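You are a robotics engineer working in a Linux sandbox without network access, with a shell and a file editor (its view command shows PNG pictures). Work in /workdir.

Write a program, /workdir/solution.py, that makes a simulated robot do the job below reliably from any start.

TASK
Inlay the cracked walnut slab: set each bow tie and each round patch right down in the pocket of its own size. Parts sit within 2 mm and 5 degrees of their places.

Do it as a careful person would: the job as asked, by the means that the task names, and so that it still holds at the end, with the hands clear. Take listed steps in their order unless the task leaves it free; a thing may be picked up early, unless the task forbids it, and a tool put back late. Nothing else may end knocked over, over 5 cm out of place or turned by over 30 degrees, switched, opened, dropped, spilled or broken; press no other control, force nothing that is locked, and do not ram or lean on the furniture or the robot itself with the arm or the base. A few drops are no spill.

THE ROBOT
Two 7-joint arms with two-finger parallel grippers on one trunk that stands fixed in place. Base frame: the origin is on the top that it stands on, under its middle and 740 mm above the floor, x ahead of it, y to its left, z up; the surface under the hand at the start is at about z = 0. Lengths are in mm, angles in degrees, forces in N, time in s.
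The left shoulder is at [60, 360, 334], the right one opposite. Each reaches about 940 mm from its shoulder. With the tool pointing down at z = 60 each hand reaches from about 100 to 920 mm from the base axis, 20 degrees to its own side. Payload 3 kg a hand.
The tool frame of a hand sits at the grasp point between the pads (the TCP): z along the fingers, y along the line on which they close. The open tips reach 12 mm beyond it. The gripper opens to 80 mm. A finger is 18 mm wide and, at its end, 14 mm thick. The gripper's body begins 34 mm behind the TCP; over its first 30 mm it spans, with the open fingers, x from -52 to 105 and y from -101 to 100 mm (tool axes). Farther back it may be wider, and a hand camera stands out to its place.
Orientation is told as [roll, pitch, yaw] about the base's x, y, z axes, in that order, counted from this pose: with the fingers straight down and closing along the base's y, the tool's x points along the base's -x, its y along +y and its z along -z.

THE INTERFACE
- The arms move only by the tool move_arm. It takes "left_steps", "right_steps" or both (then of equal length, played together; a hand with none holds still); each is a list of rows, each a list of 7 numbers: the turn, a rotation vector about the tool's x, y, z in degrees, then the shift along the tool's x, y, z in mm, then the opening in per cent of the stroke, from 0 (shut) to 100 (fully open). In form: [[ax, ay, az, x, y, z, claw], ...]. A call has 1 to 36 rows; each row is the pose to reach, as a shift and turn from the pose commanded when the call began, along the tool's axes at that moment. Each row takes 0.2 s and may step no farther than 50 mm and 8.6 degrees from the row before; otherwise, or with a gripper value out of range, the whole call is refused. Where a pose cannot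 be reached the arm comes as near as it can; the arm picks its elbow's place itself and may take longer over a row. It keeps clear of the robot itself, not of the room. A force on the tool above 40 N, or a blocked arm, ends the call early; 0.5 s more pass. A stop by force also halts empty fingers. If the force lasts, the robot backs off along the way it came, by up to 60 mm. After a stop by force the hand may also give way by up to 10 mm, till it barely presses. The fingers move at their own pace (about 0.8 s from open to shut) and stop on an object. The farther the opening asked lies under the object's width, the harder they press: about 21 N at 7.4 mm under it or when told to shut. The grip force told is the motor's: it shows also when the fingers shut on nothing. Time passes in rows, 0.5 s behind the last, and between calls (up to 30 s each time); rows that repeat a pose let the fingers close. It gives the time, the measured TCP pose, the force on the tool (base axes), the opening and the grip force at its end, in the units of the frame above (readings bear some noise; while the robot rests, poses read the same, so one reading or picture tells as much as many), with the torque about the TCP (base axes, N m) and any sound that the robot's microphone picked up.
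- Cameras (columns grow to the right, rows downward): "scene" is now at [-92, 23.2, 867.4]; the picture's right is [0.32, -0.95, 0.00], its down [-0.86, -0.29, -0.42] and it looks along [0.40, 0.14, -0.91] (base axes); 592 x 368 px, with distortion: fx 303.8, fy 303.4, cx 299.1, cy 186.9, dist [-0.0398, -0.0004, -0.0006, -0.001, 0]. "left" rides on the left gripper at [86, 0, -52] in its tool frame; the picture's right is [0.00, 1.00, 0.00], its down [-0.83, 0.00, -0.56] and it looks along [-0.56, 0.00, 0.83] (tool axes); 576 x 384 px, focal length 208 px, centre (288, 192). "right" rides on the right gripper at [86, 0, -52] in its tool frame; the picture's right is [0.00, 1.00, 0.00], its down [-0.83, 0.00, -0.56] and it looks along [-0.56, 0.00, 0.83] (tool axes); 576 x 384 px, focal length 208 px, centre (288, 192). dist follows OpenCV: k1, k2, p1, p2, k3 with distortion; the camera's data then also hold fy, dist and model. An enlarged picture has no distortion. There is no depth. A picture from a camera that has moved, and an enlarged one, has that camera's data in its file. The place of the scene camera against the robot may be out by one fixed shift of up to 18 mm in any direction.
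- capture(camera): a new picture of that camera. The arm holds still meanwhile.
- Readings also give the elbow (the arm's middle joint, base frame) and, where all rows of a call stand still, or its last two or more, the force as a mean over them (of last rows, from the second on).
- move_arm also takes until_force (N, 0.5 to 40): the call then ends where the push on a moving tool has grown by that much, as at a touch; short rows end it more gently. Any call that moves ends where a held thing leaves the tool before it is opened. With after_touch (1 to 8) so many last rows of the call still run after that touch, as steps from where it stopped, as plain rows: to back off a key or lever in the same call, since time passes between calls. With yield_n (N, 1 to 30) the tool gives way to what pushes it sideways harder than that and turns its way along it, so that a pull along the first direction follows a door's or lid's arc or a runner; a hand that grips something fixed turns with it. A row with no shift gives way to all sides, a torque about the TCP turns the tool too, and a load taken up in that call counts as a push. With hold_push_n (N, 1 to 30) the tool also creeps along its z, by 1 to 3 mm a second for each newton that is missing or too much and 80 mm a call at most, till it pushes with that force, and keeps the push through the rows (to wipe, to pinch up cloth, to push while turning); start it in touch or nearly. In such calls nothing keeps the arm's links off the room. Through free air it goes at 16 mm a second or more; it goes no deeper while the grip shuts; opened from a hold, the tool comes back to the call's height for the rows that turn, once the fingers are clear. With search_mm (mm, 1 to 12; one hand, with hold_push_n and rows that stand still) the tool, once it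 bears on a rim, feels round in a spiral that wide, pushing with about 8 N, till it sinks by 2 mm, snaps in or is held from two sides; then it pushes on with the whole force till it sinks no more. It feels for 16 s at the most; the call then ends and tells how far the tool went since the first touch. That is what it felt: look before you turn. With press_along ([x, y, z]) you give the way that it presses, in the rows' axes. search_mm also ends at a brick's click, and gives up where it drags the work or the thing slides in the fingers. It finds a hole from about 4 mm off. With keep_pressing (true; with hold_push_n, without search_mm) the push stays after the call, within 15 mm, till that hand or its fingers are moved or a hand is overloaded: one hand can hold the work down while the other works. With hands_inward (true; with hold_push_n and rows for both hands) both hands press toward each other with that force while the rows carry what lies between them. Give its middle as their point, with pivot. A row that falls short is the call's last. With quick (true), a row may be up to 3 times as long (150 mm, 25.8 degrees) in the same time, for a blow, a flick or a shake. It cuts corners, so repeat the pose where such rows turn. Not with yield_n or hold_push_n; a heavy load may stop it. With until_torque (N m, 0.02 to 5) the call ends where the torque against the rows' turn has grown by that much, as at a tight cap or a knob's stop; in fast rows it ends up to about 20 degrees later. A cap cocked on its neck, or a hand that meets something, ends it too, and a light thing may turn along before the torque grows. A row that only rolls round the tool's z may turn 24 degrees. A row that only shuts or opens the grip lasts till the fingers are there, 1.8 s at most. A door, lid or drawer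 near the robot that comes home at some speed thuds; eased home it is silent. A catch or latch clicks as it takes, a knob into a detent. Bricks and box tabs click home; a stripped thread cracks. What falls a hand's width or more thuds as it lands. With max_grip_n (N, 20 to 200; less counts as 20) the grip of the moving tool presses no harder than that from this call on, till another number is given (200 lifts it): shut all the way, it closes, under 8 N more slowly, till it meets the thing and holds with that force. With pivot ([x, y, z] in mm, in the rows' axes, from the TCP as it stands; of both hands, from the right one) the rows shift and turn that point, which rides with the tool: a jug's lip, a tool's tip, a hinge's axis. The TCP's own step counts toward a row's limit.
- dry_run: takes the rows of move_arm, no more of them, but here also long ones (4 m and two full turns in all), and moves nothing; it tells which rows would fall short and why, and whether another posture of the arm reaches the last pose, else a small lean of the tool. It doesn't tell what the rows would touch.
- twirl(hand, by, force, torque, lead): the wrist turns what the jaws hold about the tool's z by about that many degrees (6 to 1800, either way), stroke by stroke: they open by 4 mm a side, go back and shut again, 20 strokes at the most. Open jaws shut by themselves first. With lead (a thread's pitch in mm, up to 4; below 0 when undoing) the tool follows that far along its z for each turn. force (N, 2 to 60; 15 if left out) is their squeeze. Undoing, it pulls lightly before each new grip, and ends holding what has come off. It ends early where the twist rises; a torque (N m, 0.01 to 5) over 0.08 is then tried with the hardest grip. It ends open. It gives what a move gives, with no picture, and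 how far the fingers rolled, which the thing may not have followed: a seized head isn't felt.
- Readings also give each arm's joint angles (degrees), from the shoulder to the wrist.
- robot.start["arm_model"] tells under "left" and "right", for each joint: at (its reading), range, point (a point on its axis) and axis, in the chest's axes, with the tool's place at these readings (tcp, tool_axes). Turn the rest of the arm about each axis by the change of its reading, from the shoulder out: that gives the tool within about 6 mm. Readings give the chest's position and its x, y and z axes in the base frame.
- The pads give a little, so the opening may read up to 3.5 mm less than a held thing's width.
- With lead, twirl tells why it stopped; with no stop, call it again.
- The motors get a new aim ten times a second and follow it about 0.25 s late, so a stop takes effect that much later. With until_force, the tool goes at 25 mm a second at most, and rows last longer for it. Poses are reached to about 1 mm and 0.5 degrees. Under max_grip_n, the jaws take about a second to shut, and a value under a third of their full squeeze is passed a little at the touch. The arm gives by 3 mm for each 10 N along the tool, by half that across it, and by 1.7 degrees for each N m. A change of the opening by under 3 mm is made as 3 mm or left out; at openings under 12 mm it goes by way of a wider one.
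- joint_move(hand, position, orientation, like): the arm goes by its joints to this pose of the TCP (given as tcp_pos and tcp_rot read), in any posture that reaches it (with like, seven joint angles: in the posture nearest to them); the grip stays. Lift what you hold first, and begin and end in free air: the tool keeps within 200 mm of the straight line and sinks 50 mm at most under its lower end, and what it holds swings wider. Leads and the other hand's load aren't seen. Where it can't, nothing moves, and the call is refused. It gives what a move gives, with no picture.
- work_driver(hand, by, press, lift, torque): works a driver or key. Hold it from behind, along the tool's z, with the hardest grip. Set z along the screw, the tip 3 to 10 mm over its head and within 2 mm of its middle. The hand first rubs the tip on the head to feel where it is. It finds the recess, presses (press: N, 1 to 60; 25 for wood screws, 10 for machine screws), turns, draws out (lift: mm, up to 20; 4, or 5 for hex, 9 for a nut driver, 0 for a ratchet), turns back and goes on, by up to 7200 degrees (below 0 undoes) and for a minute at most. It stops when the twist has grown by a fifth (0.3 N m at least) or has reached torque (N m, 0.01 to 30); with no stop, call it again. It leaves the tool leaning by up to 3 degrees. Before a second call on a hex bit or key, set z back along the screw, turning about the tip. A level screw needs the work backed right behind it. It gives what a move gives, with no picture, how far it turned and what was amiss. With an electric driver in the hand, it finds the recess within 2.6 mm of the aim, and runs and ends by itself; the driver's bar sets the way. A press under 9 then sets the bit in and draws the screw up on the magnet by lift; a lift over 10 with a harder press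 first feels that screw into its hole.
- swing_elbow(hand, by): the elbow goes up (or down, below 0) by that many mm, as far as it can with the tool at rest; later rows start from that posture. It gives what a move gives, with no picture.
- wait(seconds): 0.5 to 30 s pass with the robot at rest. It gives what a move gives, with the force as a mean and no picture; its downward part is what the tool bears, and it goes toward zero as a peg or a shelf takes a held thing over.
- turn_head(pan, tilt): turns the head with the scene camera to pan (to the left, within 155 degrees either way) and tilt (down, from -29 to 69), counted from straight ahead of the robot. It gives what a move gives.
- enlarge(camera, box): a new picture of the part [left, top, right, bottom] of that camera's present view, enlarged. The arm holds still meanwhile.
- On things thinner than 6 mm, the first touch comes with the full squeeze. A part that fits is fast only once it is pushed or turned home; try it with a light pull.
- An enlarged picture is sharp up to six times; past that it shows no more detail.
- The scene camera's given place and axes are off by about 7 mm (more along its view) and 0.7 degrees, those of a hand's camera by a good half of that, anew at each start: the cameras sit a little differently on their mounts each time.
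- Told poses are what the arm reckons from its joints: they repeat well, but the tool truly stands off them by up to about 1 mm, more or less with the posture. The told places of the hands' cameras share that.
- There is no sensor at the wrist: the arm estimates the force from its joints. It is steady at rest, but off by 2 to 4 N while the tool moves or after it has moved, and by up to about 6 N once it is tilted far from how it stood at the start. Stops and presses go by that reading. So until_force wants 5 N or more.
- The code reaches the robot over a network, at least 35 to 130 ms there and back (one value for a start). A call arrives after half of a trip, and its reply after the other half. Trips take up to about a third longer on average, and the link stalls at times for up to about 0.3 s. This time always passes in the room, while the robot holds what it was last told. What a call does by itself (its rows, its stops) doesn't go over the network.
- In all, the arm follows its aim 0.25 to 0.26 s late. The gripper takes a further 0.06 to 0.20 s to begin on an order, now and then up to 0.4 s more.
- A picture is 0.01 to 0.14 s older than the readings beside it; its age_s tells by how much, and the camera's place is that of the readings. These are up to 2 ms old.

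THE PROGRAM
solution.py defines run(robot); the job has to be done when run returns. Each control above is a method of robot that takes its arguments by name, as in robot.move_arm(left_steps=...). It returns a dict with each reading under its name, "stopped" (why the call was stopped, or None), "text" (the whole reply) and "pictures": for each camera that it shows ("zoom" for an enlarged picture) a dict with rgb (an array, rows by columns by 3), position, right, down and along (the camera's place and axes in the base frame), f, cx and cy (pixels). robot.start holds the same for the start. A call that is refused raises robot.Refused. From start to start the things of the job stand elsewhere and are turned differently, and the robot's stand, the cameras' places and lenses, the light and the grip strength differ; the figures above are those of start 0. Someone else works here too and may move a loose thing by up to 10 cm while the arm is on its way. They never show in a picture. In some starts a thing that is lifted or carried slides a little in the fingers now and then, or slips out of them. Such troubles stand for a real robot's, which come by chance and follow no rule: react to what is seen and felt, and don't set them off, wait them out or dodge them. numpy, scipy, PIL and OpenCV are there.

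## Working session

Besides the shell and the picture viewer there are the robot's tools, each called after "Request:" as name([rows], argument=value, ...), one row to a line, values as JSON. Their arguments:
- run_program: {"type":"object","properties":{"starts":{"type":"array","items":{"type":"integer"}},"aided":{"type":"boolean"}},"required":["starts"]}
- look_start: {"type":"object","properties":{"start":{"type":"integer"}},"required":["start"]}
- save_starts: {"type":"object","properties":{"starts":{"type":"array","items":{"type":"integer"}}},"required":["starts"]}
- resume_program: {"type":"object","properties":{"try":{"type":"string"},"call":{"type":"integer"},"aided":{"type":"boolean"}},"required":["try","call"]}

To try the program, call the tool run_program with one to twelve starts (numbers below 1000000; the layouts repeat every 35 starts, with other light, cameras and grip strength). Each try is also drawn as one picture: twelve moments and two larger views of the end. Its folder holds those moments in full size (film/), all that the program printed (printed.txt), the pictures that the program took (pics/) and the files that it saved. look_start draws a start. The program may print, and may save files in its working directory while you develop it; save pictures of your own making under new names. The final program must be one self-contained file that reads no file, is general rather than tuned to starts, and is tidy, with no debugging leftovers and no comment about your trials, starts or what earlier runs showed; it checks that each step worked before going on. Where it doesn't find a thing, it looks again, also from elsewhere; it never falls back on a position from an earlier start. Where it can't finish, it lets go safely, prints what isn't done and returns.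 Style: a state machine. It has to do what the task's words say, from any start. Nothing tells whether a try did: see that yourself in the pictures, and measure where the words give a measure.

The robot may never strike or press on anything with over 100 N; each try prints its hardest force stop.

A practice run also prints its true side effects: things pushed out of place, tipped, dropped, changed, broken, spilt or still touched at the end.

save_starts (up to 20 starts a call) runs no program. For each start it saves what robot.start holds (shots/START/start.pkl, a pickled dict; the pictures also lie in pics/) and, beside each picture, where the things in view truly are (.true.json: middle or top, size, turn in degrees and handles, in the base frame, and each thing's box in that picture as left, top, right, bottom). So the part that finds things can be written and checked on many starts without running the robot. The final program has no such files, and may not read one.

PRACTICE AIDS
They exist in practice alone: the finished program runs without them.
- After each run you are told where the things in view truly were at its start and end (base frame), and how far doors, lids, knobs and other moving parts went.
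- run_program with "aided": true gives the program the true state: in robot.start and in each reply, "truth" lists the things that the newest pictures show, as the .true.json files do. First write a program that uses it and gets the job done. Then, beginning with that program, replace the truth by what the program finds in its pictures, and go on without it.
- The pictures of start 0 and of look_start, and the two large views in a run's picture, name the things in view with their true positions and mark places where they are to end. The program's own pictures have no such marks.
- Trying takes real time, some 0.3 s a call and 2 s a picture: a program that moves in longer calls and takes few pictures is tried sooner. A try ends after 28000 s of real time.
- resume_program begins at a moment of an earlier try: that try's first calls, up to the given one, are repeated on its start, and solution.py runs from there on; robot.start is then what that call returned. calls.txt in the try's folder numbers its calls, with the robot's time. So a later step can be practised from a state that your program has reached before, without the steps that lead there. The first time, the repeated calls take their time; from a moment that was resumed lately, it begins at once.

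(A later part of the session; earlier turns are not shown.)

```bash
cd /workdir; cat src/f_*.py
```

```text
# ------------------------------------------------------------------ the room, and ways through it

TALL = 300.0       # nothing on the benches stands higher
BERTH = 8.0        # kept free round the arm and a carried part
TIP = 12.0         # from the TCP to the fingertips
STAND_OFF = 42.0   # from a grasp to where the hand looks at the part


def back(pose, distance):
    return pose @ frame([0, 0, -distance])


def facing(target, distance, yaw, pitch):
    """The tool's pose in which its camera looks at a target from a distance."""
    tool = hand_pose([0, 0, 0], yaw, pitch)
    camera = tool @ CAMERA
    return moved(tool, np.array(target) - distance * camera[:3, 2] - camera[:3, 3])


def ball_gap(points, balls):
    """How far each point lies outside some balls (x, y, z, radius)."""
    return (np.linalg.norm(points[..., None, :] - balls[:, :3], axis=-1) - balls[:, 3]).min(-1)


def hand_balls(opening, load=None):
    """Balls (x, y, z, radius, in the tool's frame) that cover the fingers and a held box."""
    w = opening / 2
    finger = [[x, w + y, TIP, 0] for x in (-9, 0, 9) for y in (0, 14)]
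    finger += [[0, w + 7, 4, 8], [0, w + 9, -8, 10], [0, w + 19, -23, 14]]
    balls = np.vstack([finger, np.array(finger) * [1, -1, 1, 1]])
    if load is None:
        return balls
    points = np.vstack([corners(load.half * [share, 1, 1]) for share in (1, 0.33)])
    return np.vstack([balls, np.c_[apply(load.pose, points), np.zeros(len(points))]])


def waist(kind):
    """How far the fingers stand apart on the middle of a part."""
    form, size = kind
    return size if form == "round" else TIE_WAIST * size + 4


@dataclass(eq=False)
class Hold:
    """A way to grip a part."""
    cost: float
    tool: np.ndarray  # in the part's frame
    width: float      # of the part between the fingers
    up: tuple = (0, 0, 1)  # the part's axis that is to point up when it is set down


def hold(cost, width, aside, lift, yaw, pitch=0, roll=0):
    """A hold aside of a part's middle, with the lowest fingertip so far over the part's foot."""
    tool = hand_pose(turn([0, 0, yaw]) @ [aside, 0, 0], yaw, pitch, roll)
    lowest = apply(tool, hand_balls(width + 12)[:, :3])[:, 2].min()
    return Hold(cost, moved(tool, [0, 0, lift - lowest - THICK / 2]), width)


@lru_cache(None)
def seating_holds(kind, pitch=0):
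    """The holds in which a part can be seated."""
    return [hold(6 * abs(pitch), waist(kind), 0, POCKET_DEPTH + (0.5 if pitch else 1.5), yaw, pitch)
            for yaw in range(0, 360, 30 if kind[0] == "round" else 180)]


@lru_cache(None)
def fetching_holds(kind):
    """Leaning and off-centre holds too, good for fetching a part out of a tight place."""
    form, size = kind
    if form == "round":  # (cost, width, where the pads bear, yaw)
        grips = [(0, size, 0, yaw) for yaw in range(0, 360, 30)]
    else:
        end = TIE_END * size
        grips = [(0, waist(kind), 0, yaw) for yaw in (0, 180)]
        grips += [(30 + 10 * abs(way), size, way * (end / 2 - 4), yaw)
                  for way, yaw in product((0, -1, 1), (90, 270)) if size <= STROKE - 8]
        grips += [(60, end, way * size / 2, yaw) for way, yaw in product((-1, 1), (0, 180))]
    pitches, rolls = (0, -8, 8, -15, 15, -22, 22, -30, 30, -45, 45, -55, 55), (0, -7, 7, -13, 13)
    holds = []
    for (cost, width, spot, yaw), pitch, roll, lift in product(grips, pitches, rolls, (5, 10, 14)):
        centred = hold(cost + abs(pitch) + 6 * abs(roll) + 6 * lift, width, spot, lift, yaw, pitch, roll)
        along = turn([0, 0, yaw])[:, 0]
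        edges = apply(upright([0, 0, 0], yaw), [[spot, y, THICK / 2 - 3] for y in (-width / 2, width / 2)])
        for aside in (0,) if width == waist(kind) and form == "tie" else (0, -5, 5):
            tool = moved(centred.tool, aside * along)
            on_pad = (edges - tool[:3, 3]) @ tool[:3, :3]
            if np.abs(on_pad[:, 0]).max() < 7 and on_pad[:, 2].max() < TIP - 1:
                holds.append(Hold(centred.cost + 5 * abs(aside), tool, width))
    return sorted(holds, key=lambda h: h.cost)


def turning_holds(part):
    """Holds that lean between a tipped part's upper side and the side that is to be up next."""
    (form, size), half = part.kind, half_size(part.kind)
    now = np.abs(part.pose[2, :2]).argmax()
    # A tie on its side that is too long to span is first stood on its end.
    then = 0 if now == 1 and size > STROKE - 8 else 2
    holds = []
    for way, facing, lean in product((-1, 1), (-1, 1), (45, 35, 55)):
        up, goal = np.eye(3)[now], way * np.eye(3)[then]
        spot = (up * max(half[now] - 3 if form == "tie" else 3, 18.5 - half[now])
                + goal * max(half[then] - 6, 18.5 - half[then]))
        y = facing * np.cross(up, goal)
        z = -up * np.cos(np.radians(lean)) - goal * np.sin(np.radians(lean))
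        holds.append(Hold(abs(lean - 45), frame(spot, np.c_[np.cross(y, z), y, z]),
                          2 * half @ np.abs(y), tuple(goal)))
    return sorted(holds, key=lambda h: h.cost)


def is_tipped(part):
    return tilt_of(part.pose) > 50


def squared(in_hand, kind):
    """A part's pose in the tool's frame once the shutting fingers have lined it up."""
    across = in_hand[1, :3]
    across = across * (np.abs(across) == np.abs(across).max() if kind[0] == "tie" else [1, 1, 0])
    across = in_hand[:3, :3] @ unit(across)
    axes = turn(np.degrees(np.cross(across, [0, 1, 0]))) @ in_hand[:3, :3]
    return frame(in_hand[:3, 3] * [1, 0, 1], axes)


def cheapest(ways):
    return min(filter(None, ways), key=lambda way: way.cost, default=None)


@dataclass(eq=False)
class Reach:
    """How an arm gets to a working pose: in a straight line from a posture near it."""
    arm: Arm
    pose: np.ndarray
    start: np.ndarray
    posture: np.ndarray
    cost: float
    hold: Hold = None
    opening: float = STROKE
    part: Part = None


class Room:
    """What stands on the bench, and where the arms can go."""

    def __init__(self, arms):
        self.arms = arms
        self.bases = [arm.chain.base for arm in arms]
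        self.slab = None
        self.leaflet = None
        self.pockets = []
        self.parts = []   # the loose ones
        self.strays = []  # (form, place) of what may be a part, but not one lying flat on the bench
        self.failed = []  # Reaches that didn't work
        self.barred = []  # (arm, posture) that the robot wouldn't go to

    def other(self, arm):
        return next(a for a in self.arms if a is not arm)

    def large_things(self):
        """The slab, the leaflet, and all that hasn't been looked at, as boxes."""
        def block(x0, x1, y0, y1, top):
            low, high = np.array([x0, y0, -500.0]), np.array([x1, y1, top])
            return Box(frame((low + high) / 2), (high - low) / 2)
        if self.slab is None:
            return [block(-2000, 2000, -2000, 2000, TALL)]
        x, y = self.slab.pose[:2, 3]
        far, side = x + WORK_AREA[0], WORK_AREA[1]
        return [self.slab, block(-2000, 2000, -2000, 2000, 0), block(far, 2000, -2000, 2000, 2000),
                block(0, 2000, y + side, 2000, TALL), block(0, 2000, -2000, y - side, TALL),
                *(self.leaflet or [block(x + SLAB_SIZE[1] / 2, 2000, -2000, 2000, TALL)])]

    def seated(self):
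        return [Part(p.kind, p.seat) for p in self.pockets if p.filled]

    def small_things(self, but=None):
        return ([p.box for p in self.seated() + self.parts if p is not but]
                + [Box(frame(place), np.full(3, 35)) for _, place in self.strays])

    def robot_balls(self, arm, as_it_stands=False):
        """Balls round the head's post and the other arm, parked or as it stands."""
        other = self.other(arm)
        centres = other.chain.place(other.joints if as_it_stands else other.parked)[0][0]
        return np.vstack([POST, np.c_[centres, other.chain.radius + 15 * (other.chain.link > 1)]])

    def arm_gap(self, arm, postures, as_it_stands=False):
        """How much room the links have in each posture; below 0 is too little."""
        chain = arm.chain
        centres = chain.place(postures)[0]
        gaps = [chain.own_gap(centres, self.robot_balls(arm, as_it_stands))]
        for boxes, links, berth in ((self.bases, chain.link >= 5, 0),
                                    (self.large_things(), chain.link >= 3, BERTH - 4 * (chain.link == 7)),
                                    (self.small_things(), chain.link == 7, 3)):
            reach = (chain.radius + berth)[links]
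            gaps += [(b.distance(centres[:, links]) - reach).min(1) for b in boxes]
        gaps += [3 * (np.abs(np.atleast_2d(postures) - q).max(1) - 7) for a, q in self.barred if a is arm]
        return np.min(gaps, 0)

    def hand_gap(self, arm, tools, balls, but=None):
        """How far the fingers and their load stay from all else, at each pose of the tool."""
        tools = np.reshape(tools, (-1, 4, 4))
        centres = rotate(tools[:, None, :3, :3], balls[:, :3]) + tools[:, None, :3, 3]
        own = np.c_[arm.chain.centre, arm.chain.radius][arm.chain.link == 0]
        gaps = [b.distance(centres) for b in self.bases + self.large_things() + self.small_things(but)]
        gaps.append(ball_gap(centres, np.vstack([own, self.robot_balls(arm)])))
        return (np.min(gaps, 0) - balls[:, 3]).min(1)

    def posture(self, arm, poses, near=None):
        """The easiest clear posture at the first pose that leads on through the others.

        With near, the one most like that posture.  Gives the posture and its cost.
        """
        chain, cost = [], 0
        for pose in poses:
            q = arm.chain.postures(pose)
            if not len(q):
                return None, np.inf
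            if chain:
                change = np.abs(chain[-1][:, None] - q).max(-1)
                q = q[change.argmin(1)]
                cost = np.where(change.min(1) < 20, cost, np.inf)
            chain.append(q)
            cost = np.maximum(cost, arm.chain.effort(q))
        rank = cost if near is None else 0.1 * cost + np.abs(chain[0] - near).sum(1)
        order = np.argsort(rank)[:np.isfinite(rank).sum()]
        for batch in filter(len, (order[:20], order[20:])):
            gap = np.min([self.arm_gap(arm, q[batch]) for q in chain], 0)
            if (gap > 0).any():
                tight = np.where(gap > 0, 3 * np.maximum(15 - gap, 0), np.inf)
                best = np.argmin(rank[batch] + tight)
                return chain[0][batch[best]], cost[batch[best]] + tight[best]
        return None, np.inf

    def reach(self, arm, pose, start, extra, *grip):
        """The Reach from a start pose to a working pose, or None."""
        alike = sum(way.arm is arm and apart(way.pose, pose) < 12
                    and np.linalg.norm(turn_of(way.pose[:3, :3].T @ pose[:3, :3])) < 12
                    for way in self.failed)
        q, cost = self.posture(arm, [start, between(start, pose, 0.5), pose])
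        if q is None or alike > 2:
            return None
        return Reach(arm, pose, start, q, cost + extra + 80 * alike, *grip)

    def route(self, arm, goal, balls):
        """Postures that lead clear of everything from the arm's present one to a goal."""
        def slack(q):
            return np.minimum(self.arm_gap(arm, q, as_it_stands=True),
                              self.hand_gap(arm, arm.chain.place(q)[1], balls) - BERTH)

        def clear(a, b):
            q = np.linspace(a, b, int(np.abs(b - a).max() / 1.5) + 2)
            gaps = slack(q)
            return (gaps >= np.minimum(np.linspace(gaps[0], gaps[-1], len(q)), 0) - 1).all()
        nodes = [arm.joints, goal]
        if slack(goal)[0] < -BERTH:
            return None
        if clear(*nodes):
            return [goal]
        shifts = [[0, 0, z] for z in (30, 80, 180, 330)]
        shifts += [turn([0, 0, bearing]) @ [120, 0, 50] for bearing in range(0, 360, 60)]
        for q, shift in product(nodes[:2], shifts):
            nodes.append(self.posture(arm, [moved(arm.chain.place(q)[1][0], shift)], near=q)[0])
        for bearing in range(-60, 91, 30):
            for radius, z in ((400, 120), (400, 400), (560, 120)):
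                place = arm.chain.shoulder * [1, 1, 0] + turn([0, 0, arm.side * bearing]) @ [radius, 0, z]
                nodes.append(self.posture(arm, [hand_pose(place, arm.side * bearing)])[0])
        nodes = np.array([q for q in nodes if q is not None])
        nodes = nodes[(slack(nodes) > 0) | (np.arange(len(nodes)) < 2)]
        places = arm.chain.place(nodes)[1][:, :3, 3]
        length = (np.abs(nodes[:, None] - nodes).max(-1) + 10
                  + 0.3 * np.linalg.norm(places[:, None] - places, axis=-1))
        checked = set()
        while True:
            came_from = dijkstra(length, indices=1, return_predecessors=True)[1]
            path = [0]
            while came_from[path[-1]] >= 0:
                path.append(came_from[path[-1]])
            if path[-1] != 1:
                return None
            for a, b in zip(path, path[1:]):
                if (a, b) not in checked and not clear(nodes[a], nodes[b]):
                    length[a, b] = length[b, a] = 0
                    break
                checked.add((a, b))
            else:
                return list(nodes[path[1:]])

    def lookouts(self, place, distance):
        """Reaches from which a hand's camera sees a place; dearer if something is in the way."""
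        found = []
        for arm, yaw, pitch in product(self.arms, range(0, 360, 45), (0, 30)):
            pose = facing(place, distance, yaw, pitch)
            posture, cost = self.posture(arm, [pose])
            if posture is not None:
                sight = np.linspace((pose @ CAMERA)[:3, 3], place + 25 * UP, 15)
                own = np.c_[arm.chain.place(posture)[0][0], arm.chain.radius][arm.chain.link <= 5]
                gaps = [b.distance(sight) for b in self.bases + self.large_things()]
                gaps.append(ball_gap(sight, np.vstack([own, self.robot_balls(arm)])))
                found.append(Reach(arm, pose, pose, posture, cost + 10 * max(5 - np.min(gaps), 0)))
        return found

    def grasp(self, arm, part, holds, later=0.0):
        """The best of some holds on a part that an arm can take, or None."""
        poses = part.pose @ np.array([h.tool for h in holds])
        room_for_body = np.min([self.hand_gap(arm, back(poses, d), GRIPPER, but=part)
                                for d in (0, 16, STAND_OFF)], 0) > 0
        best = None
        for option, pose in compress(zip(holds, poses), room_for_body):
            if best and best.cost < later + option.cost + 25:
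                break
            line = [back(pose, d) for d in (0, 8, 16, 28, STAND_OFF)]
            for play in (16, 12, 8):
                opening = option.width + play
                gap = self.hand_gap(arm, line, hand_balls(opening), but=part).min()
                if gap > 2 and opening <= STROKE:
                    cost = later + option.cost + 3 * (16 - play + max(6 - gap, 0))
                    load = hand_balls(option.width, Box(inv(option.tool), part.box.half))
                    cost += 100 * (self.hand_gap(arm, line[1:], load, but=part).min() < 0)
                    way = self.reach(arm, pose, line[-1], cost, option, opening, part)
                    best = cheapest([best, way])
                    break
        return best

    def insertion(self, arm, pocket, in_hand, width):
        """The best way for an arm to set a held part into a pocket, or None."""
        found = []
        for yaw in range(0, 360, 180 if pocket.kind[0] == "tie" else 30):
            pose = pocket.seat @ upright([0, 0, 0], yaw) @ inv(in_hand)
            gap = self.hand_gap(arm, moved(pose, 7 * UP), hand_balls(width + 8))[0]
            if gap > 1:
                aside = -0.85 * max(pocket.kind[1] - 30, 0) * unit(pose[:3, 0] * [1, 1, 0])
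                found.append(self.reach(arm, pose, moved(pose, aside + 47 * UP), 8 * max(6 - gap, 0)))
        return cheapest(found)

    def seatings(self, pocket):
        """The ways to set a well gripped part into a pocket, each with its holds, best first."""
        found = []
        for arm, pitch in product(self.arms, (0, 15, -15) if pocket.kind[0] == "round" else (0,)):
            holds = seating_holds(pocket.kind, pitch)
            way = self.insertion(arm, pocket, inv(holds[0].tool), holds[0].width)
            if way:
                way.cost += holds[0].cost
                found.append((way, holds))
        return sorted(found, key=lambda seating: seating[0].cost)

    def resting_place(self, arm, part, in_hand, grip, taker, holds):
        """Where an arm can put a held part down for the taker to pick it up in one of some holds."""
        x, y = self.slab.pose[:2, 3]
        spots = grid([100, y - 520], [x + 200, y + 521], part.box.half @ np.abs(grip.up))
        spots = spots[::40, ::40].reshape(-1, 3)
        boxes = [b for b in self.bases + self.large_things() + self.small_things(part)
                 if b.pose[2, 3] + b.half[2] > 1]
        spots = spots[np.min([b.distance(spots * [1, 1, 0]) for b in boxes], 0) > part.kind[1] / 2 + 22]
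        radii = np.array([np.linalg.norm((spots - a.chain.shoulder)[:, :2], axis=1) for a in (arm, taker)])
        rank = (np.maximum(np.abs(radii - 500) - 120, 0).sum(0) * 4
                + np.linalg.norm(spots - part.pose[:3, 3], axis=1))
        righted = Rotation.align_vectors([UP], [grip.up])[0].as_matrix()
        found = []
        for spot in spots[np.argsort(rank)[:25]]:
            for yaw in range(0, 360, 45):
                rest = frame(spot, turn([0, 0, yaw]) @ righted)
                pose, laid = rest @ inv(in_hand), settled(Part(part.kind, rest))
                if self.hand_gap(arm, moved(pose, 8 * UP), hand_balls(grip.width + 16), but=part)[0] < 6:
                    continue
                down = self.reach(arm, pose, moved(pose, 55 * UP), 0)
                up = down and self.grasp(taker, laid, turning_holds(laid) if is_tipped(laid) else holds)
                if up:
                    down.cost += up.cost
                    found.append(down)
                    if down.cost < 60:
                        return down
            if len(found) > 6:
                break
        return cheapest(found)
```

```bash
cd /workdir; cat src/g_*.py
```

```text
# ------------------------------------------------------------------ the job

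class State(Enum):
    RISE = auto()
    FIND_SLAB = auto()
    MAP_POCKETS = auto()
    CALIBRATE = auto()
    SURVEY = auto()
    CHOOSE = auto()
    EXAMINE = auto()
    CHECK_SLAB = auto()
    APPROACH = auto()
    PICK = auto()
    SET_DOWN = auto()
    RECOVER = auto()
    CARRY = auto()
    AIM = auto()
    INSERT = auto()
    PRESS = auto()
    INSPECT = auto()
    FINISH = auto()


MOST_FAILURES = 8  # for one pocket in one round
MOST_SURVEYS = 4   # for one missing part
MOST_ROUNDS = 3    # over all the pockets
MOST_STATES = 700


def area(low, high, z):
    return [[x, y, z] for x in (low[0], high[0]) for y in (low[1], high[1])]


def name_of(kind):
    return f"{kind[1]} mm " + ("bow tie" if kind[0] == "tie" else "round patch")


class Job:
    """The state machine.  Each state's method does its step and names the next state."""

    def __init__(self, robot):
        self.arms = [Arm(robot, name) for name in SIDE]
        self.room = Room(self.arms)
        self.arm = self.arms[0]  # the one at work
        self.pocket = None       # the one being filled
        self.part = None         # the one meant for it
        self.way = None          # the Reach to that part
        self.taker = None        # the arm and holds for seating it, if it needs a new grip first
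        self.in_hand = None      # the held part's pose in the tool's frame
        self.goal = None         # the tool's pose with that part seated
        self.dismissed = []      # places that were examined in vain
        self.slab_in_doubt = False
        self.surveys = 0
        self.rounds = 0

    def run(self):
        state = State.RISE
        try:
            for _ in range(MOST_STATES):
                if state is State.FINISH:
                    break
                state = getattr(self, state.name.lower())()
        except Exception as error:
            print(f"Stopped in {state.name}: {error!r}")
        self.finish()

    def setback(self, why, state):
        """Count a failure against the pocket in hand and go on to a state that mends it."""
        print(f"{name_of(self.pocket.kind)}: {why}")
        self.pocket.failures += 1
        return state

    # -------------------------------------------------------------- getting about

    def holding(self):
        return self.in_hand is not None and self.arm.width > self.way.hold.width - 6

    def travel(self, arm, posture):
        """Take an arm to a posture, with the other one parked.  True if it got there."""
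        other = self.room.other(arm)
        if posture is not arm.parked and np.abs(other.joints - other.parked).max() > 15:
            self.travel(other, other.parked)
        loaded = arm is self.arm and self.in_hand is not None
        load = Box(self.in_hand, half_size(self.part.kind)) if loaded else None
        for attempt in range(4):
            route = self.room.route(arm, posture, hand_balls(arm.width, load))
            if route is None:
                if attempt or arm.pose[2, 3] > 150:
                    return False
                arm.go(moved(arm.pose, 40 * UP), until_force=15)
                continue
            failed = arm.follow(route, 90 if loaded else 260)
            if failed is None:
                return True
            bumped = arm.stopped
            arm.rest()
            if loaded and not self.holding():
                return False
            self.room.barred.append((arm, failed))
            if bumped:
                arm.go(moved(arm.pose, 25 * UP), until_force=15)
        return False

    def let_go(self):
        """Lower the held part straight down until it bears, and leave it there."""
        arm, self.in_hand = self.arm, None
        arm.go(moved(arm.pose, (TIP - arm.pose[2, 3]) * UP), 5, until_force=6)
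        arm.jaws(min(arm.width + 14, STROKE))
        arm.go(back(arm.pose, STAND_OFF), until_force=15)

    # -------------------------------------------------------------- looking

    def hidden_by(self):
        """What may stand between a camera and a loose part."""
        seated = [Box(p.pose, half_size(p.kind) + 2) for p in self.room.seated()]
        return seated + (self.room.leaflet or [])

    def view_from(self, arm, pose, points=None):
        """A view with the empty hand at a pose, or None if it can't go there."""
        posture = self.room.posture(arm, [pose])[0]
        if posture is None or not self.travel(arm, posture):
            return None
        if arm.opening < STROKE:
            arm.jaws(STROKE)
        return arm.look(points, self.hidden_by())

    def overview(self, arm, shift=(0, 0, 0), enlarged=True):
        """A view of the whole slab from above."""
        slab = self.room.slab
        pose = hand_pose(slab.pose[:3, 3] * [1, 1, 0] + [40, 0, 335] + shift, 0, 22)
        outline = apply(slab.pose, corners(slab.half * [1.04, 0.9, 1])[1::2])
        return self.view_from(arm, pose, outline if enlarged else None)

    def views_of(self, place, distance, half, count):
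        """So many views of a square round a place: one from above, then from all sides."""
        lookouts, views = self.room.lookouts(place, distance), []

        def rank(way):
            along = (way.pose @ CAMERA)[:3, 2]
            new = min((np.linalg.norm(along - v.pose[:3, 2]) for v in views), default=-along[2])
            return way.cost + 30 * (way.arm is not self.arm) - 500 * new
        while lookouts and len(views) < count:
            way = min(lookouts, key=rank)
            lookouts.remove(way)
            view = self.view_from(way.arm, way.pose, area(place - half, place + half, place[2]))
            if view:
                views.append(view)
                self.arm = way.arm
        return views

    def note_parts(self, view, low, high):
        """Bring the lists of loose parts and of strays up to date within an area."""
        room = self.room
        found = find_parts(view, low, high, room.slab)

        def stays(part):
            place = part.pose[:3, 3]
            inside = ((place[:2] > np.add(low, 55)) & (place[:2] < np.subtract(high, 55))).all()
            shown = inside and view.sees(apply(part.pose, corners(part.box.half))).all()
            there = part.examined and view.sample(view.stuff(part.kind[0]), place[None, None]) > 0.5
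            return (there or not shown) and all(apart(part.pose, new.pose) > 15 for new in found)
        room.parts = [p for p in room.parts if stays(p)] + found
        room.strays = [s for s in room.strays if all(p.box.distance(s[1]) > 8 for p in found)]
        for form, place in find_strays(view, low, high, room.slab, room.seated() + room.parts):
            noted = self.dismissed + [p for f, p in room.strays if f == form]
            if all(np.linalg.norm((place - p)[:2]) > 30 for p in noted):
                room.strays.append((form, place))

    def missing(self, form):
        """The kinds of a form of which a part is neither seated nor known to lie anywhere."""
        known = [p.kind for p in self.room.seated() + self.room.parts]
        return [k for k in KINDS if k[0] == form and known.count(k) < KIT.count(k)]

    # -------------------------------------------------------------- learning the scene

    def rise(self):
        for arm in self.arms:
            arm.go(moved(arm.pose, max(TALL + 70 - arm.pose[2, 3], 0) * UP), 45)
        for arm in self.arms:
            self.travel(arm, arm.parked)
        return State.FIND_SLAB

    def find_slab(self):
        for x, y, pitch in ((380, 200, 25), (430, 100, 30), (370, 280, 10)):
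            views = []
            for arm in self.arms:
                view = self.view_from(arm, hand_pose([x, arm.side * y, TALL + 50], 0, pitch))
                if view:
                    arm.cast = arm.cast + view.balance()
                    views.append(view)
            self.room.slab = find_slab(views)
            if self.room.slab:
                return State.MAP_POCKETS
        print("The slab is not in sight.")
        return State.FINISH

    def map_pockets(self):
        room = self.room
        for shift, arm in product(((0, 0, 0), (30, 50, 0), (-20, -50, 0)), self.arms[::-1]):
            view = self.overview(arm, shift)
            found = find_pockets(view, room.slab) if view else []
            if len(found) > len(room.pockets):
                room.pockets = sorted(found, key=lambda p: KINDS.index(p.kind))
            if len(room.pockets) == len(KIT):
                break
        if len(room.pockets) < 4:
            print("The pockets are not in sight.")
            return State.FINISH
        return State.CALIBRATE

    def calibrate(self):
        """Find how each camera sits on its hand, from the pockets seen from several sides."""
        slab, pockets = self.room.slab, self.room.pockets
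        x, y = slab.pose[:2, 3]
        stations = ((-80, 0, 30), (0, -65, 22), (0, 0, 5), (0, 65, 22), (80, 0, 30))
        for arm in self.arms[::-1]:
            views = [self.overview(arm)]
            middle = np.array([x - 20, np.clip(arm.side * 10, y - 110, y + 110), SLAB_TOP])
            for distance in (250, 330):
                for aside, yaw, pitch in stations:
                    target = middle + [0, aside, 0]
                    shown = area(target - [80, 130, 0], target + [120, 130, 0], SLAB_TOP)
                    views.append(self.view_from(arm, facing(target, distance, yaw, pitch), shown))
                views = list(filter(None, views))
                for _ in range(2):
                    sightings = [find_pockets(view, slab) for view in views]
                    arm.mount, places, misfit = calibrate(views, sightings, pockets)
                    for view in views:
                        view.pose = view.told @ arm.mount
                    for pocket, place in zip(pockets, places):
                        pocket.pose = frame(place, pocket.pose[:3, :3])
                if misfit < 0.4 and sum(len(s) > 2 for s in sightings) >= 5:
                    break
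            else:
                print(f"The {arm.name} camera's views don't agree.")
                return State.FINISH
            self.room.slab = find_slab(views[:1]) or slab
        return State.SURVEY

    def survey(self):
        """Look over the whole bench, each time from other places."""
        room = self.room
        x, y = room.slab.pose[:2, 3]
        ahead, aside = ((0, 0), (40, 90), (-10, -90), (80, 30))[self.surveys % 4]
        self.surveys += 1
        middle = self.arms[int(y > 0)]
        strips = [(middle, y - 250, y + 250), (self.arms[0], y + 130, y + WORK_AREA[1]),
                  (self.arms[1], y - WORK_AREA[1], y - 130)]
        for arm, y0, y1 in sorted(strips, key=lambda strip: strip[0] is not middle):
            for hand_x, pitch, x0, x1 in ((x + 100, 12, 260, x + 330), (350, 30, -20, 380)):
                pose = hand_pose([hand_x + ahead, (y0 + y1) / 2 + aside, TALL + 40], 0, pitch)
                view = self.view_from(arm, pose, area((x0, y0), (x1, y1), 0))
                if view and not room.leaflet:
                    leaflet = find_leaflet(arm.look(), room.slab)
                    room.leaflet = None if leaflet is None else leaflet_boxes(leaflet)
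                    view.blockers += room.leaflet or []
                if view:
                    self.note_parts(view, (x0, y0), (x1, y1))
                    self.arm = arm
        if not room.leaflet and self.surveys < MOST_SURVEYS:
            return State.SURVEY
        return State.CHOOSE

    def examine(self):
        """Find out from several sides what a stray is and how it lies."""
        room = self.room
        form, place = room.strays[0]
        views = self.views_of(place, 240, 80, 4)
        room.strays.pop(0)
        known = room.seated() + room.parts
        part = len(views) > 1 and find_any_pose(views, self.missing(form), place, room.slab, known)
        if not part:
            self.dismissed.append(place)
            return State.CHOOSE
        for pocket in room.pockets:
            home = np.linalg.norm((pocket.seat - part.pose)[:3, 3]) < 5 and tilt_of(part.pose) < 12
            if home and pocket.kind == part.kind and pocket.failures < MOST_FAILURES:
                for way, _ in room.seatings(pocket):
                    if self.travel(way.arm, way.posture) and way.arm.go(moved(way.pose, 30 * UP)):
                        self.arm, self.pocket, self.part = way.arm, pocket, part
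                        return State.PRESS
        room.parts.append(part)
        return State.CHOOSE

    def check_slab(self):
        """Find the slab and its pockets anew, and see whether anything lies on it."""
        room, self.slab_in_doubt = self.room, False
        view = self.overview(self.arm, enlarged=False)
        slab = view and find_slab([view])
        if slab and apart(slab.pose, room.slab.pose) > 6:
            spin = wrap(yaw_of(slab.pose) - yaw_of(room.slab.pose), 180)
            slab.pose = upright(slab.pose[:3, 3], yaw_of(room.slab.pose) + spin)
            for pocket in room.pockets:
                pocket.pose = slab.pose @ inv(room.slab.pose) @ pocket.pose
            room.slab = slab
        view = self.overview(self.arm)
        if view:
            for seen, pocket in product(find_pockets(view, room.slab), room.pockets):
                if seen.kind == pocket.kind and apart(seen.pose, pocket.pose) < 22:
                    pocket.pose = seen.pose
            outline = apply(room.slab.pose, corners(room.slab.half))[:, :2]
            self.note_parts(view, outline.min(0), outline.max(0))
        return State.CHOOSE

    # -------------------------------------------------------------- fetching a part

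    def choose(self):
        """Take the next empty pocket, and decide which arm fetches which part for it."""
        room = self.room
        if self.slab_in_doubt:
            return State.CHECK_SLAB
        room.strays = [stray for stray in room.strays if self.missing(stray[0])]
        if room.strays:
            return State.EXAMINE
        empty = [p for p in room.pockets if not p.filled and p.failures < MOST_FAILURES]
        if not empty:
            return State.INSPECT
        self.pocket = empty[0]
        parts = [p for p in room.parts if p.kind == self.pocket.kind]
        if not parts and self.surveys < MOST_SURVEYS:
            return State.SURVEY
        self.way, self.taker = self.plan(parts)
        if not self.way:
            self.pocket.failures, self.surveys = MOST_FAILURES, 1
            return self.setback("out of reach" if parts else "not found", State.CHOOSE)
        self.arm, self.part = self.way.arm, self.way.part
        return State.APPROACH

    def plan(self, parts):
        """The best way to grip one of some parts, and the taker if that grip can't seat it."""
        room, best = self.room, None
        seatings = room.seatings(self.pocket)
        for (insertion, holds), part in product(seatings, parts):
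            later = insertion.cost + 15 * (insertion.arm is not self.arm)
            if not is_tipped(part) and (not best or best.cost > later + holds[0].cost):
                best = cheapest([best, room.grasp(insertion.arm, part, holds, later)])
        if best or not seatings:
            return best, None
        for arm, part in product(self.arms, parts):
            holds = turning_holds(part) if is_tipped(part) else fetching_holds(part.kind)
            best = cheapest([best, room.grasp(arm, part, holds)])
        return best, (seatings[0][0].arm, seatings[0][1])

    def approach(self):
        """Hover over the part and make sure that it still lies there."""
        arm, way, part = self.arm, self.way, self.part
        if not self.travel(arm, way.posture):
            self.room.failed.append(way)
            return self.setback("no way to it", State.CHOOSE)
        arm.jaws(way.opening)
        view = arm.look(apply(part.pose, corners(part.box.half + 12)), self.hidden_by())
        fit = fit_part(view, part, reach=6)
        if fit.seen < 0.2:
            return State.PICK
        if fit.agree < (0.3 if part.examined else 0.5):
            self.room.failed.append(way)
            return self.setback("no longer where it was", State.RECOVER)
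        before, part.pose = part.pose, fit.pose
        if apart(before, part.pose) > 4:
            return self.setback("has shifted", State.CHOOSE)
        way.pose, way.start = (part.pose @ inv(before) @ pose for pose in (way.pose, way.start))
        return State.PICK

    def pick(self):
        arm, way, part = self.arm, self.way, self.part
        if arm.go(between(way.start, way.pose, 0.4), until_force=10):
            arm.go(way.pose, until_force=10)
        gripped = False
        if arm.miss(way.pose) < 3:
            arm.jaws(0)
            gripped = abs(arm.width - way.hold.width) < 5
        if not gripped:
            arm.jaws(way.opening)
            arm.go(way.start)
            self.room.failed.append(way)
            return self.setback("no grip on it", State.RECOVER)
        self.in_hand = squared(inv(arm.pose) @ part.pose, part.kind)
        self.room.parts.remove(part)
        arm.go(way.start, 15)
        seen = self.holding() and self.measure_in_hand()
        if not self.holding():
            return self.slipped()
        return State.CARRY if seen and not self.taker else State.SET_DOWN

    def slipped(self):
        self.part.pose, self.in_hand = self.arm.pose @ self.in_hand, None
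        return self.setback("slipped out of the fingers", State.RECOVER)

    def measure_in_hand(self):
        """See how the part sits between the fingers.  True if it was seen well."""
        arm, kind = self.arm, self.part.kind
        view = arm.look(apply(arm.pose @ self.in_hand, corners(half_size(kind) + 9)))
        mask = view.stuff(kind[0])
        slack = [3, 2, 3, 3, 6, 3 if kind[0] == "tie" else 0]
        for lean, reach in ((0, 4), (0, 9), (-15, 6), (15, 6)):
            guess = arm.pose @ step([0, 0, 0, 0, lean, 0]) @ self.in_hand
            fit = fit_shape(view, mask, part_shape(kind), guess, slack, reach)
            if fit.seen > 0.25 and fit.agree > 0.65:
                self.in_hand = inv(arm.pose) @ fit.pose
                return True
        return False

    def set_down(self):
        """Put the held part on a free spot of the bench, to be gripped anew."""
        room, arm, part, grip = self.room, self.arm, self.part, self.way.hold
        part.pose = arm.pose @ self.in_hand
        taker = self.taker or (arm, seating_holds(part.kind))
        way = None
        for _ in range(4):
            option = room.resting_place(arm, part, self.in_hand, grip, *taker)
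            if option is None or self.travel(arm, option.posture):
                way = option
                break
            if not self.holding():
                return self.slipped()
            room.failed.append(option)
        if way is None:
            self.let_go()
            return self.setback("no better place to put it down", State.RECOVER)
        rest = way.pose @ self.in_hand
        seen = self.measure_in_hand()
        down = rest @ inv(self.in_hand)
        if self.holding() and arm.go(moved(down, 12 * UP), until_force=10):
            arm.go(moved(down, -4 * UP), 3, until_force=6)
        arm.rest()
        if not self.holding():
            return self.slipped()
        self.in_hand = None
        arm.jaws(min(grip.width + 16, STROKE))
        arm.go(back(arm.pose, 20))
        arm.go(way.start)
        if seen or self.taker:
            room.parts.append(settled(Part(part.kind, rest, examined=tilt_of(rest) > 3)))
        else:
            room.strays.append((part.kind[0], rest[:3, 3]))
        self.pocket.failures += 1
        return State.CHOOSE

    def recover(self):
        """The part isn't where it should be: look round the place where it last was."""
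        room, part = self.room, self.part
        place = part.pose[:3, 3] * [1, 1, 0]
        place[2] = THICK / 2 + SLAB_TOP * (room.slab.distance(place + 20 * UP) < 0)
        self.dismissed = []
        view = next(iter(self.views_of(place, 320, 180, 1)), None)
        mistaken = part in room.parts
        if mistaken:
            room.parts.remove(part)
        if view:
            self.note_parts(view, place[:2] - 180, place[:2] + 180)
        for twin in [p for p in room.parts if mistaken and apart(p.pose, part.pose) < 5]:
            room.parts.remove(twin)
            room.strays.append((twin.kind[0], twin.pose[:3, 3]))
        return State.CHOOSE

    # -------------------------------------------------------------- seating it

    def carry(self):
        way = self.room.insertion(self.arm, self.pocket, self.in_hand, self.way.hold.width)
        if way is None:
            return self.setback("this grip doesn't reach the pocket", State.SET_DOWN)
        if self.travel(self.arm, way.posture):
            return State.AIM
        if not self.holding():
            return self.slipped()
        self.room.failed.append(way)
        return self.setback("no way to the pocket", State.SET_DOWN)

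    def aim(self):
        """See the held part and its pocket from the same place."""
        arm, pocket, kind = self.arm, self.pocket, self.pocket.kind
        seen = self.measure_in_hand()
        if not seen:
            arm.rest()
        if not self.holding():
            return self.slipped()
        tips = apply(inv(self.in_hand), hand_balls(arm.width)[:, :3])[:, 2].min() + THICK / 2
        if not seen or tips < 6:
            return self.setback("sits badly in the fingers", State.SET_DOWN)
        held = arm.pose @ self.in_hand
        view = arm.look(apply(pocket.pose, corners(half_size(kind) * [1, 1, 0] + [9, 9, 0])),
                        [Box(held, half_size(kind) + 1), *self.hidden_by()])
        fit = fit_pocket(view, kind, pocket.pose)
        if fit.seen < 0.25 or fit.agree < 0.55:
            self.slab_in_doubt = True
            return self.setback("its pocket is not in sight", State.SET_DOWN)
        pocket.pose = upright([*fit.pose[:2, 3], SLAB_TOP], yaw_of(fit.pose))
        spin = yaw_of(held) - yaw_of(pocket.pose)
        if kind[0] == "tie":
            spin -= wrap(spin, 180)
        self.goal = pocket.seat @ upright([0, 0, 0], spin) @ inv(self.in_hand)
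        return State.INSERT

    def insert(self):
        """Lower the part until it touches, and feel it into the pocket if it bears on the rim."""
        arm, goal = self.arm, self.goal

        def height():
            return arm.pose[2, 3] - goal[2, 3]
        if arm.go(moved(goal, 30 * UP)) and arm.go(moved(goal, 18 * UP)):
            arm.go(moved(goal, -3 * UP), 4, until_force=7)
            if self.holding() and height() < 15 and apart(arm.pose, goal) < 3:
                arm.push(14, **({"search_mm": 3.5} if height() > 4 else {}))
        arm.rest()
        if self.holding() and height() < 5.5 and apart(arm.pose, goal) < 4:
            self.part.pose, self.in_hand = self.pocket.seat, None
            arm.jaws(arm.width + 10)
            arm.go(moved(arm.pose, 26 * UP), 13)
            return State.PRESS
        if self.holding():
            arm.go(moved(arm.pose, 30 * UP), 10)
        if not self.holding():
            return self.slipped()
        again = State.SET_DOWN if self.pocket.failures % 3 == 2 else State.CARRY
        return self.setback("didn't go in", again)

    def press(self):
        """Press the part home with the shut fingertips, and feel how high it stands."""
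        room, arm, pocket = self.room, self.arm, self.pocket
        arm.jaws(0)
        tips = apply(frame(axes=arm.pose[:3, :3]), hand_balls(0)[:, :3])
        lowest = tips[tips[:, 2] < tips[:, 2].min() + 2].mean(0)
        touch = frame(pocket.seat[:3, 3] + THICK / 2 * UP - lowest, arm.pose[:3, :3])
        arm.go(moved(touch, -4 * UP), 3, until_force=8)
        felt = bool(arm.stopped)
        if felt:
            arm.push(18)
        proud = arm.pose[2, 3] - touch[2, 3]
        arm.go(moved(arm.pose, 32 * UP))
        if not felt or abs(proud) > 1.8:
            return self.setback(f"stands {proud:.1f} mm off its seat", State.RECOVER)
        pocket.filled, self.surveys, room.failed, room.barred = True, 1, [], []
        return State.CHOOSE

    # -------------------------------------------------------------- the end

    def inspect(self):
        """Look over the slab, and go round again if a pocket is still empty."""
        room = self.room
        self.rounds += 1
        view = self.overview(self.arm, enlarged=False)
        for pocket in room.pockets if view else []:
            top = [[[x * pocket.kind[1], 0, THICK / 2] for x in (-0.3, -0.2, 0.2, 0.3)]]
            if view.sample(view.stuff(pocket.kind[0]), apply(pocket.seat, top)).mean() < 0.4:
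                pocket.filled = False
        if all(p.filled for p in room.pockets) or self.rounds == MOST_ROUNDS:
            return State.FINISH
        for pocket in room.pockets:
            pocket.failures = 0
        self.dismissed, self.surveys, room.failed, room.barred = [], self.rounds, [], []
        return State.SURVEY

    def finish(self):
        """Let go of anything still held, clear the hands away, and say what isn't done."""
        if self.in_hand is not None:
            self.let_go()
        for arm in self.arms:
            if arm.pose[2, 3] < TALL:
                self.travel(arm, arm.parked)
        left = list(KIT)
        for part in self.room.seated():
            left.remove(part.kind)
        print("Not seated: " + ", ".join(map(name_of, left)) if left else "All parts are seated.")


def run(robot):
    Job(robot).run()
```

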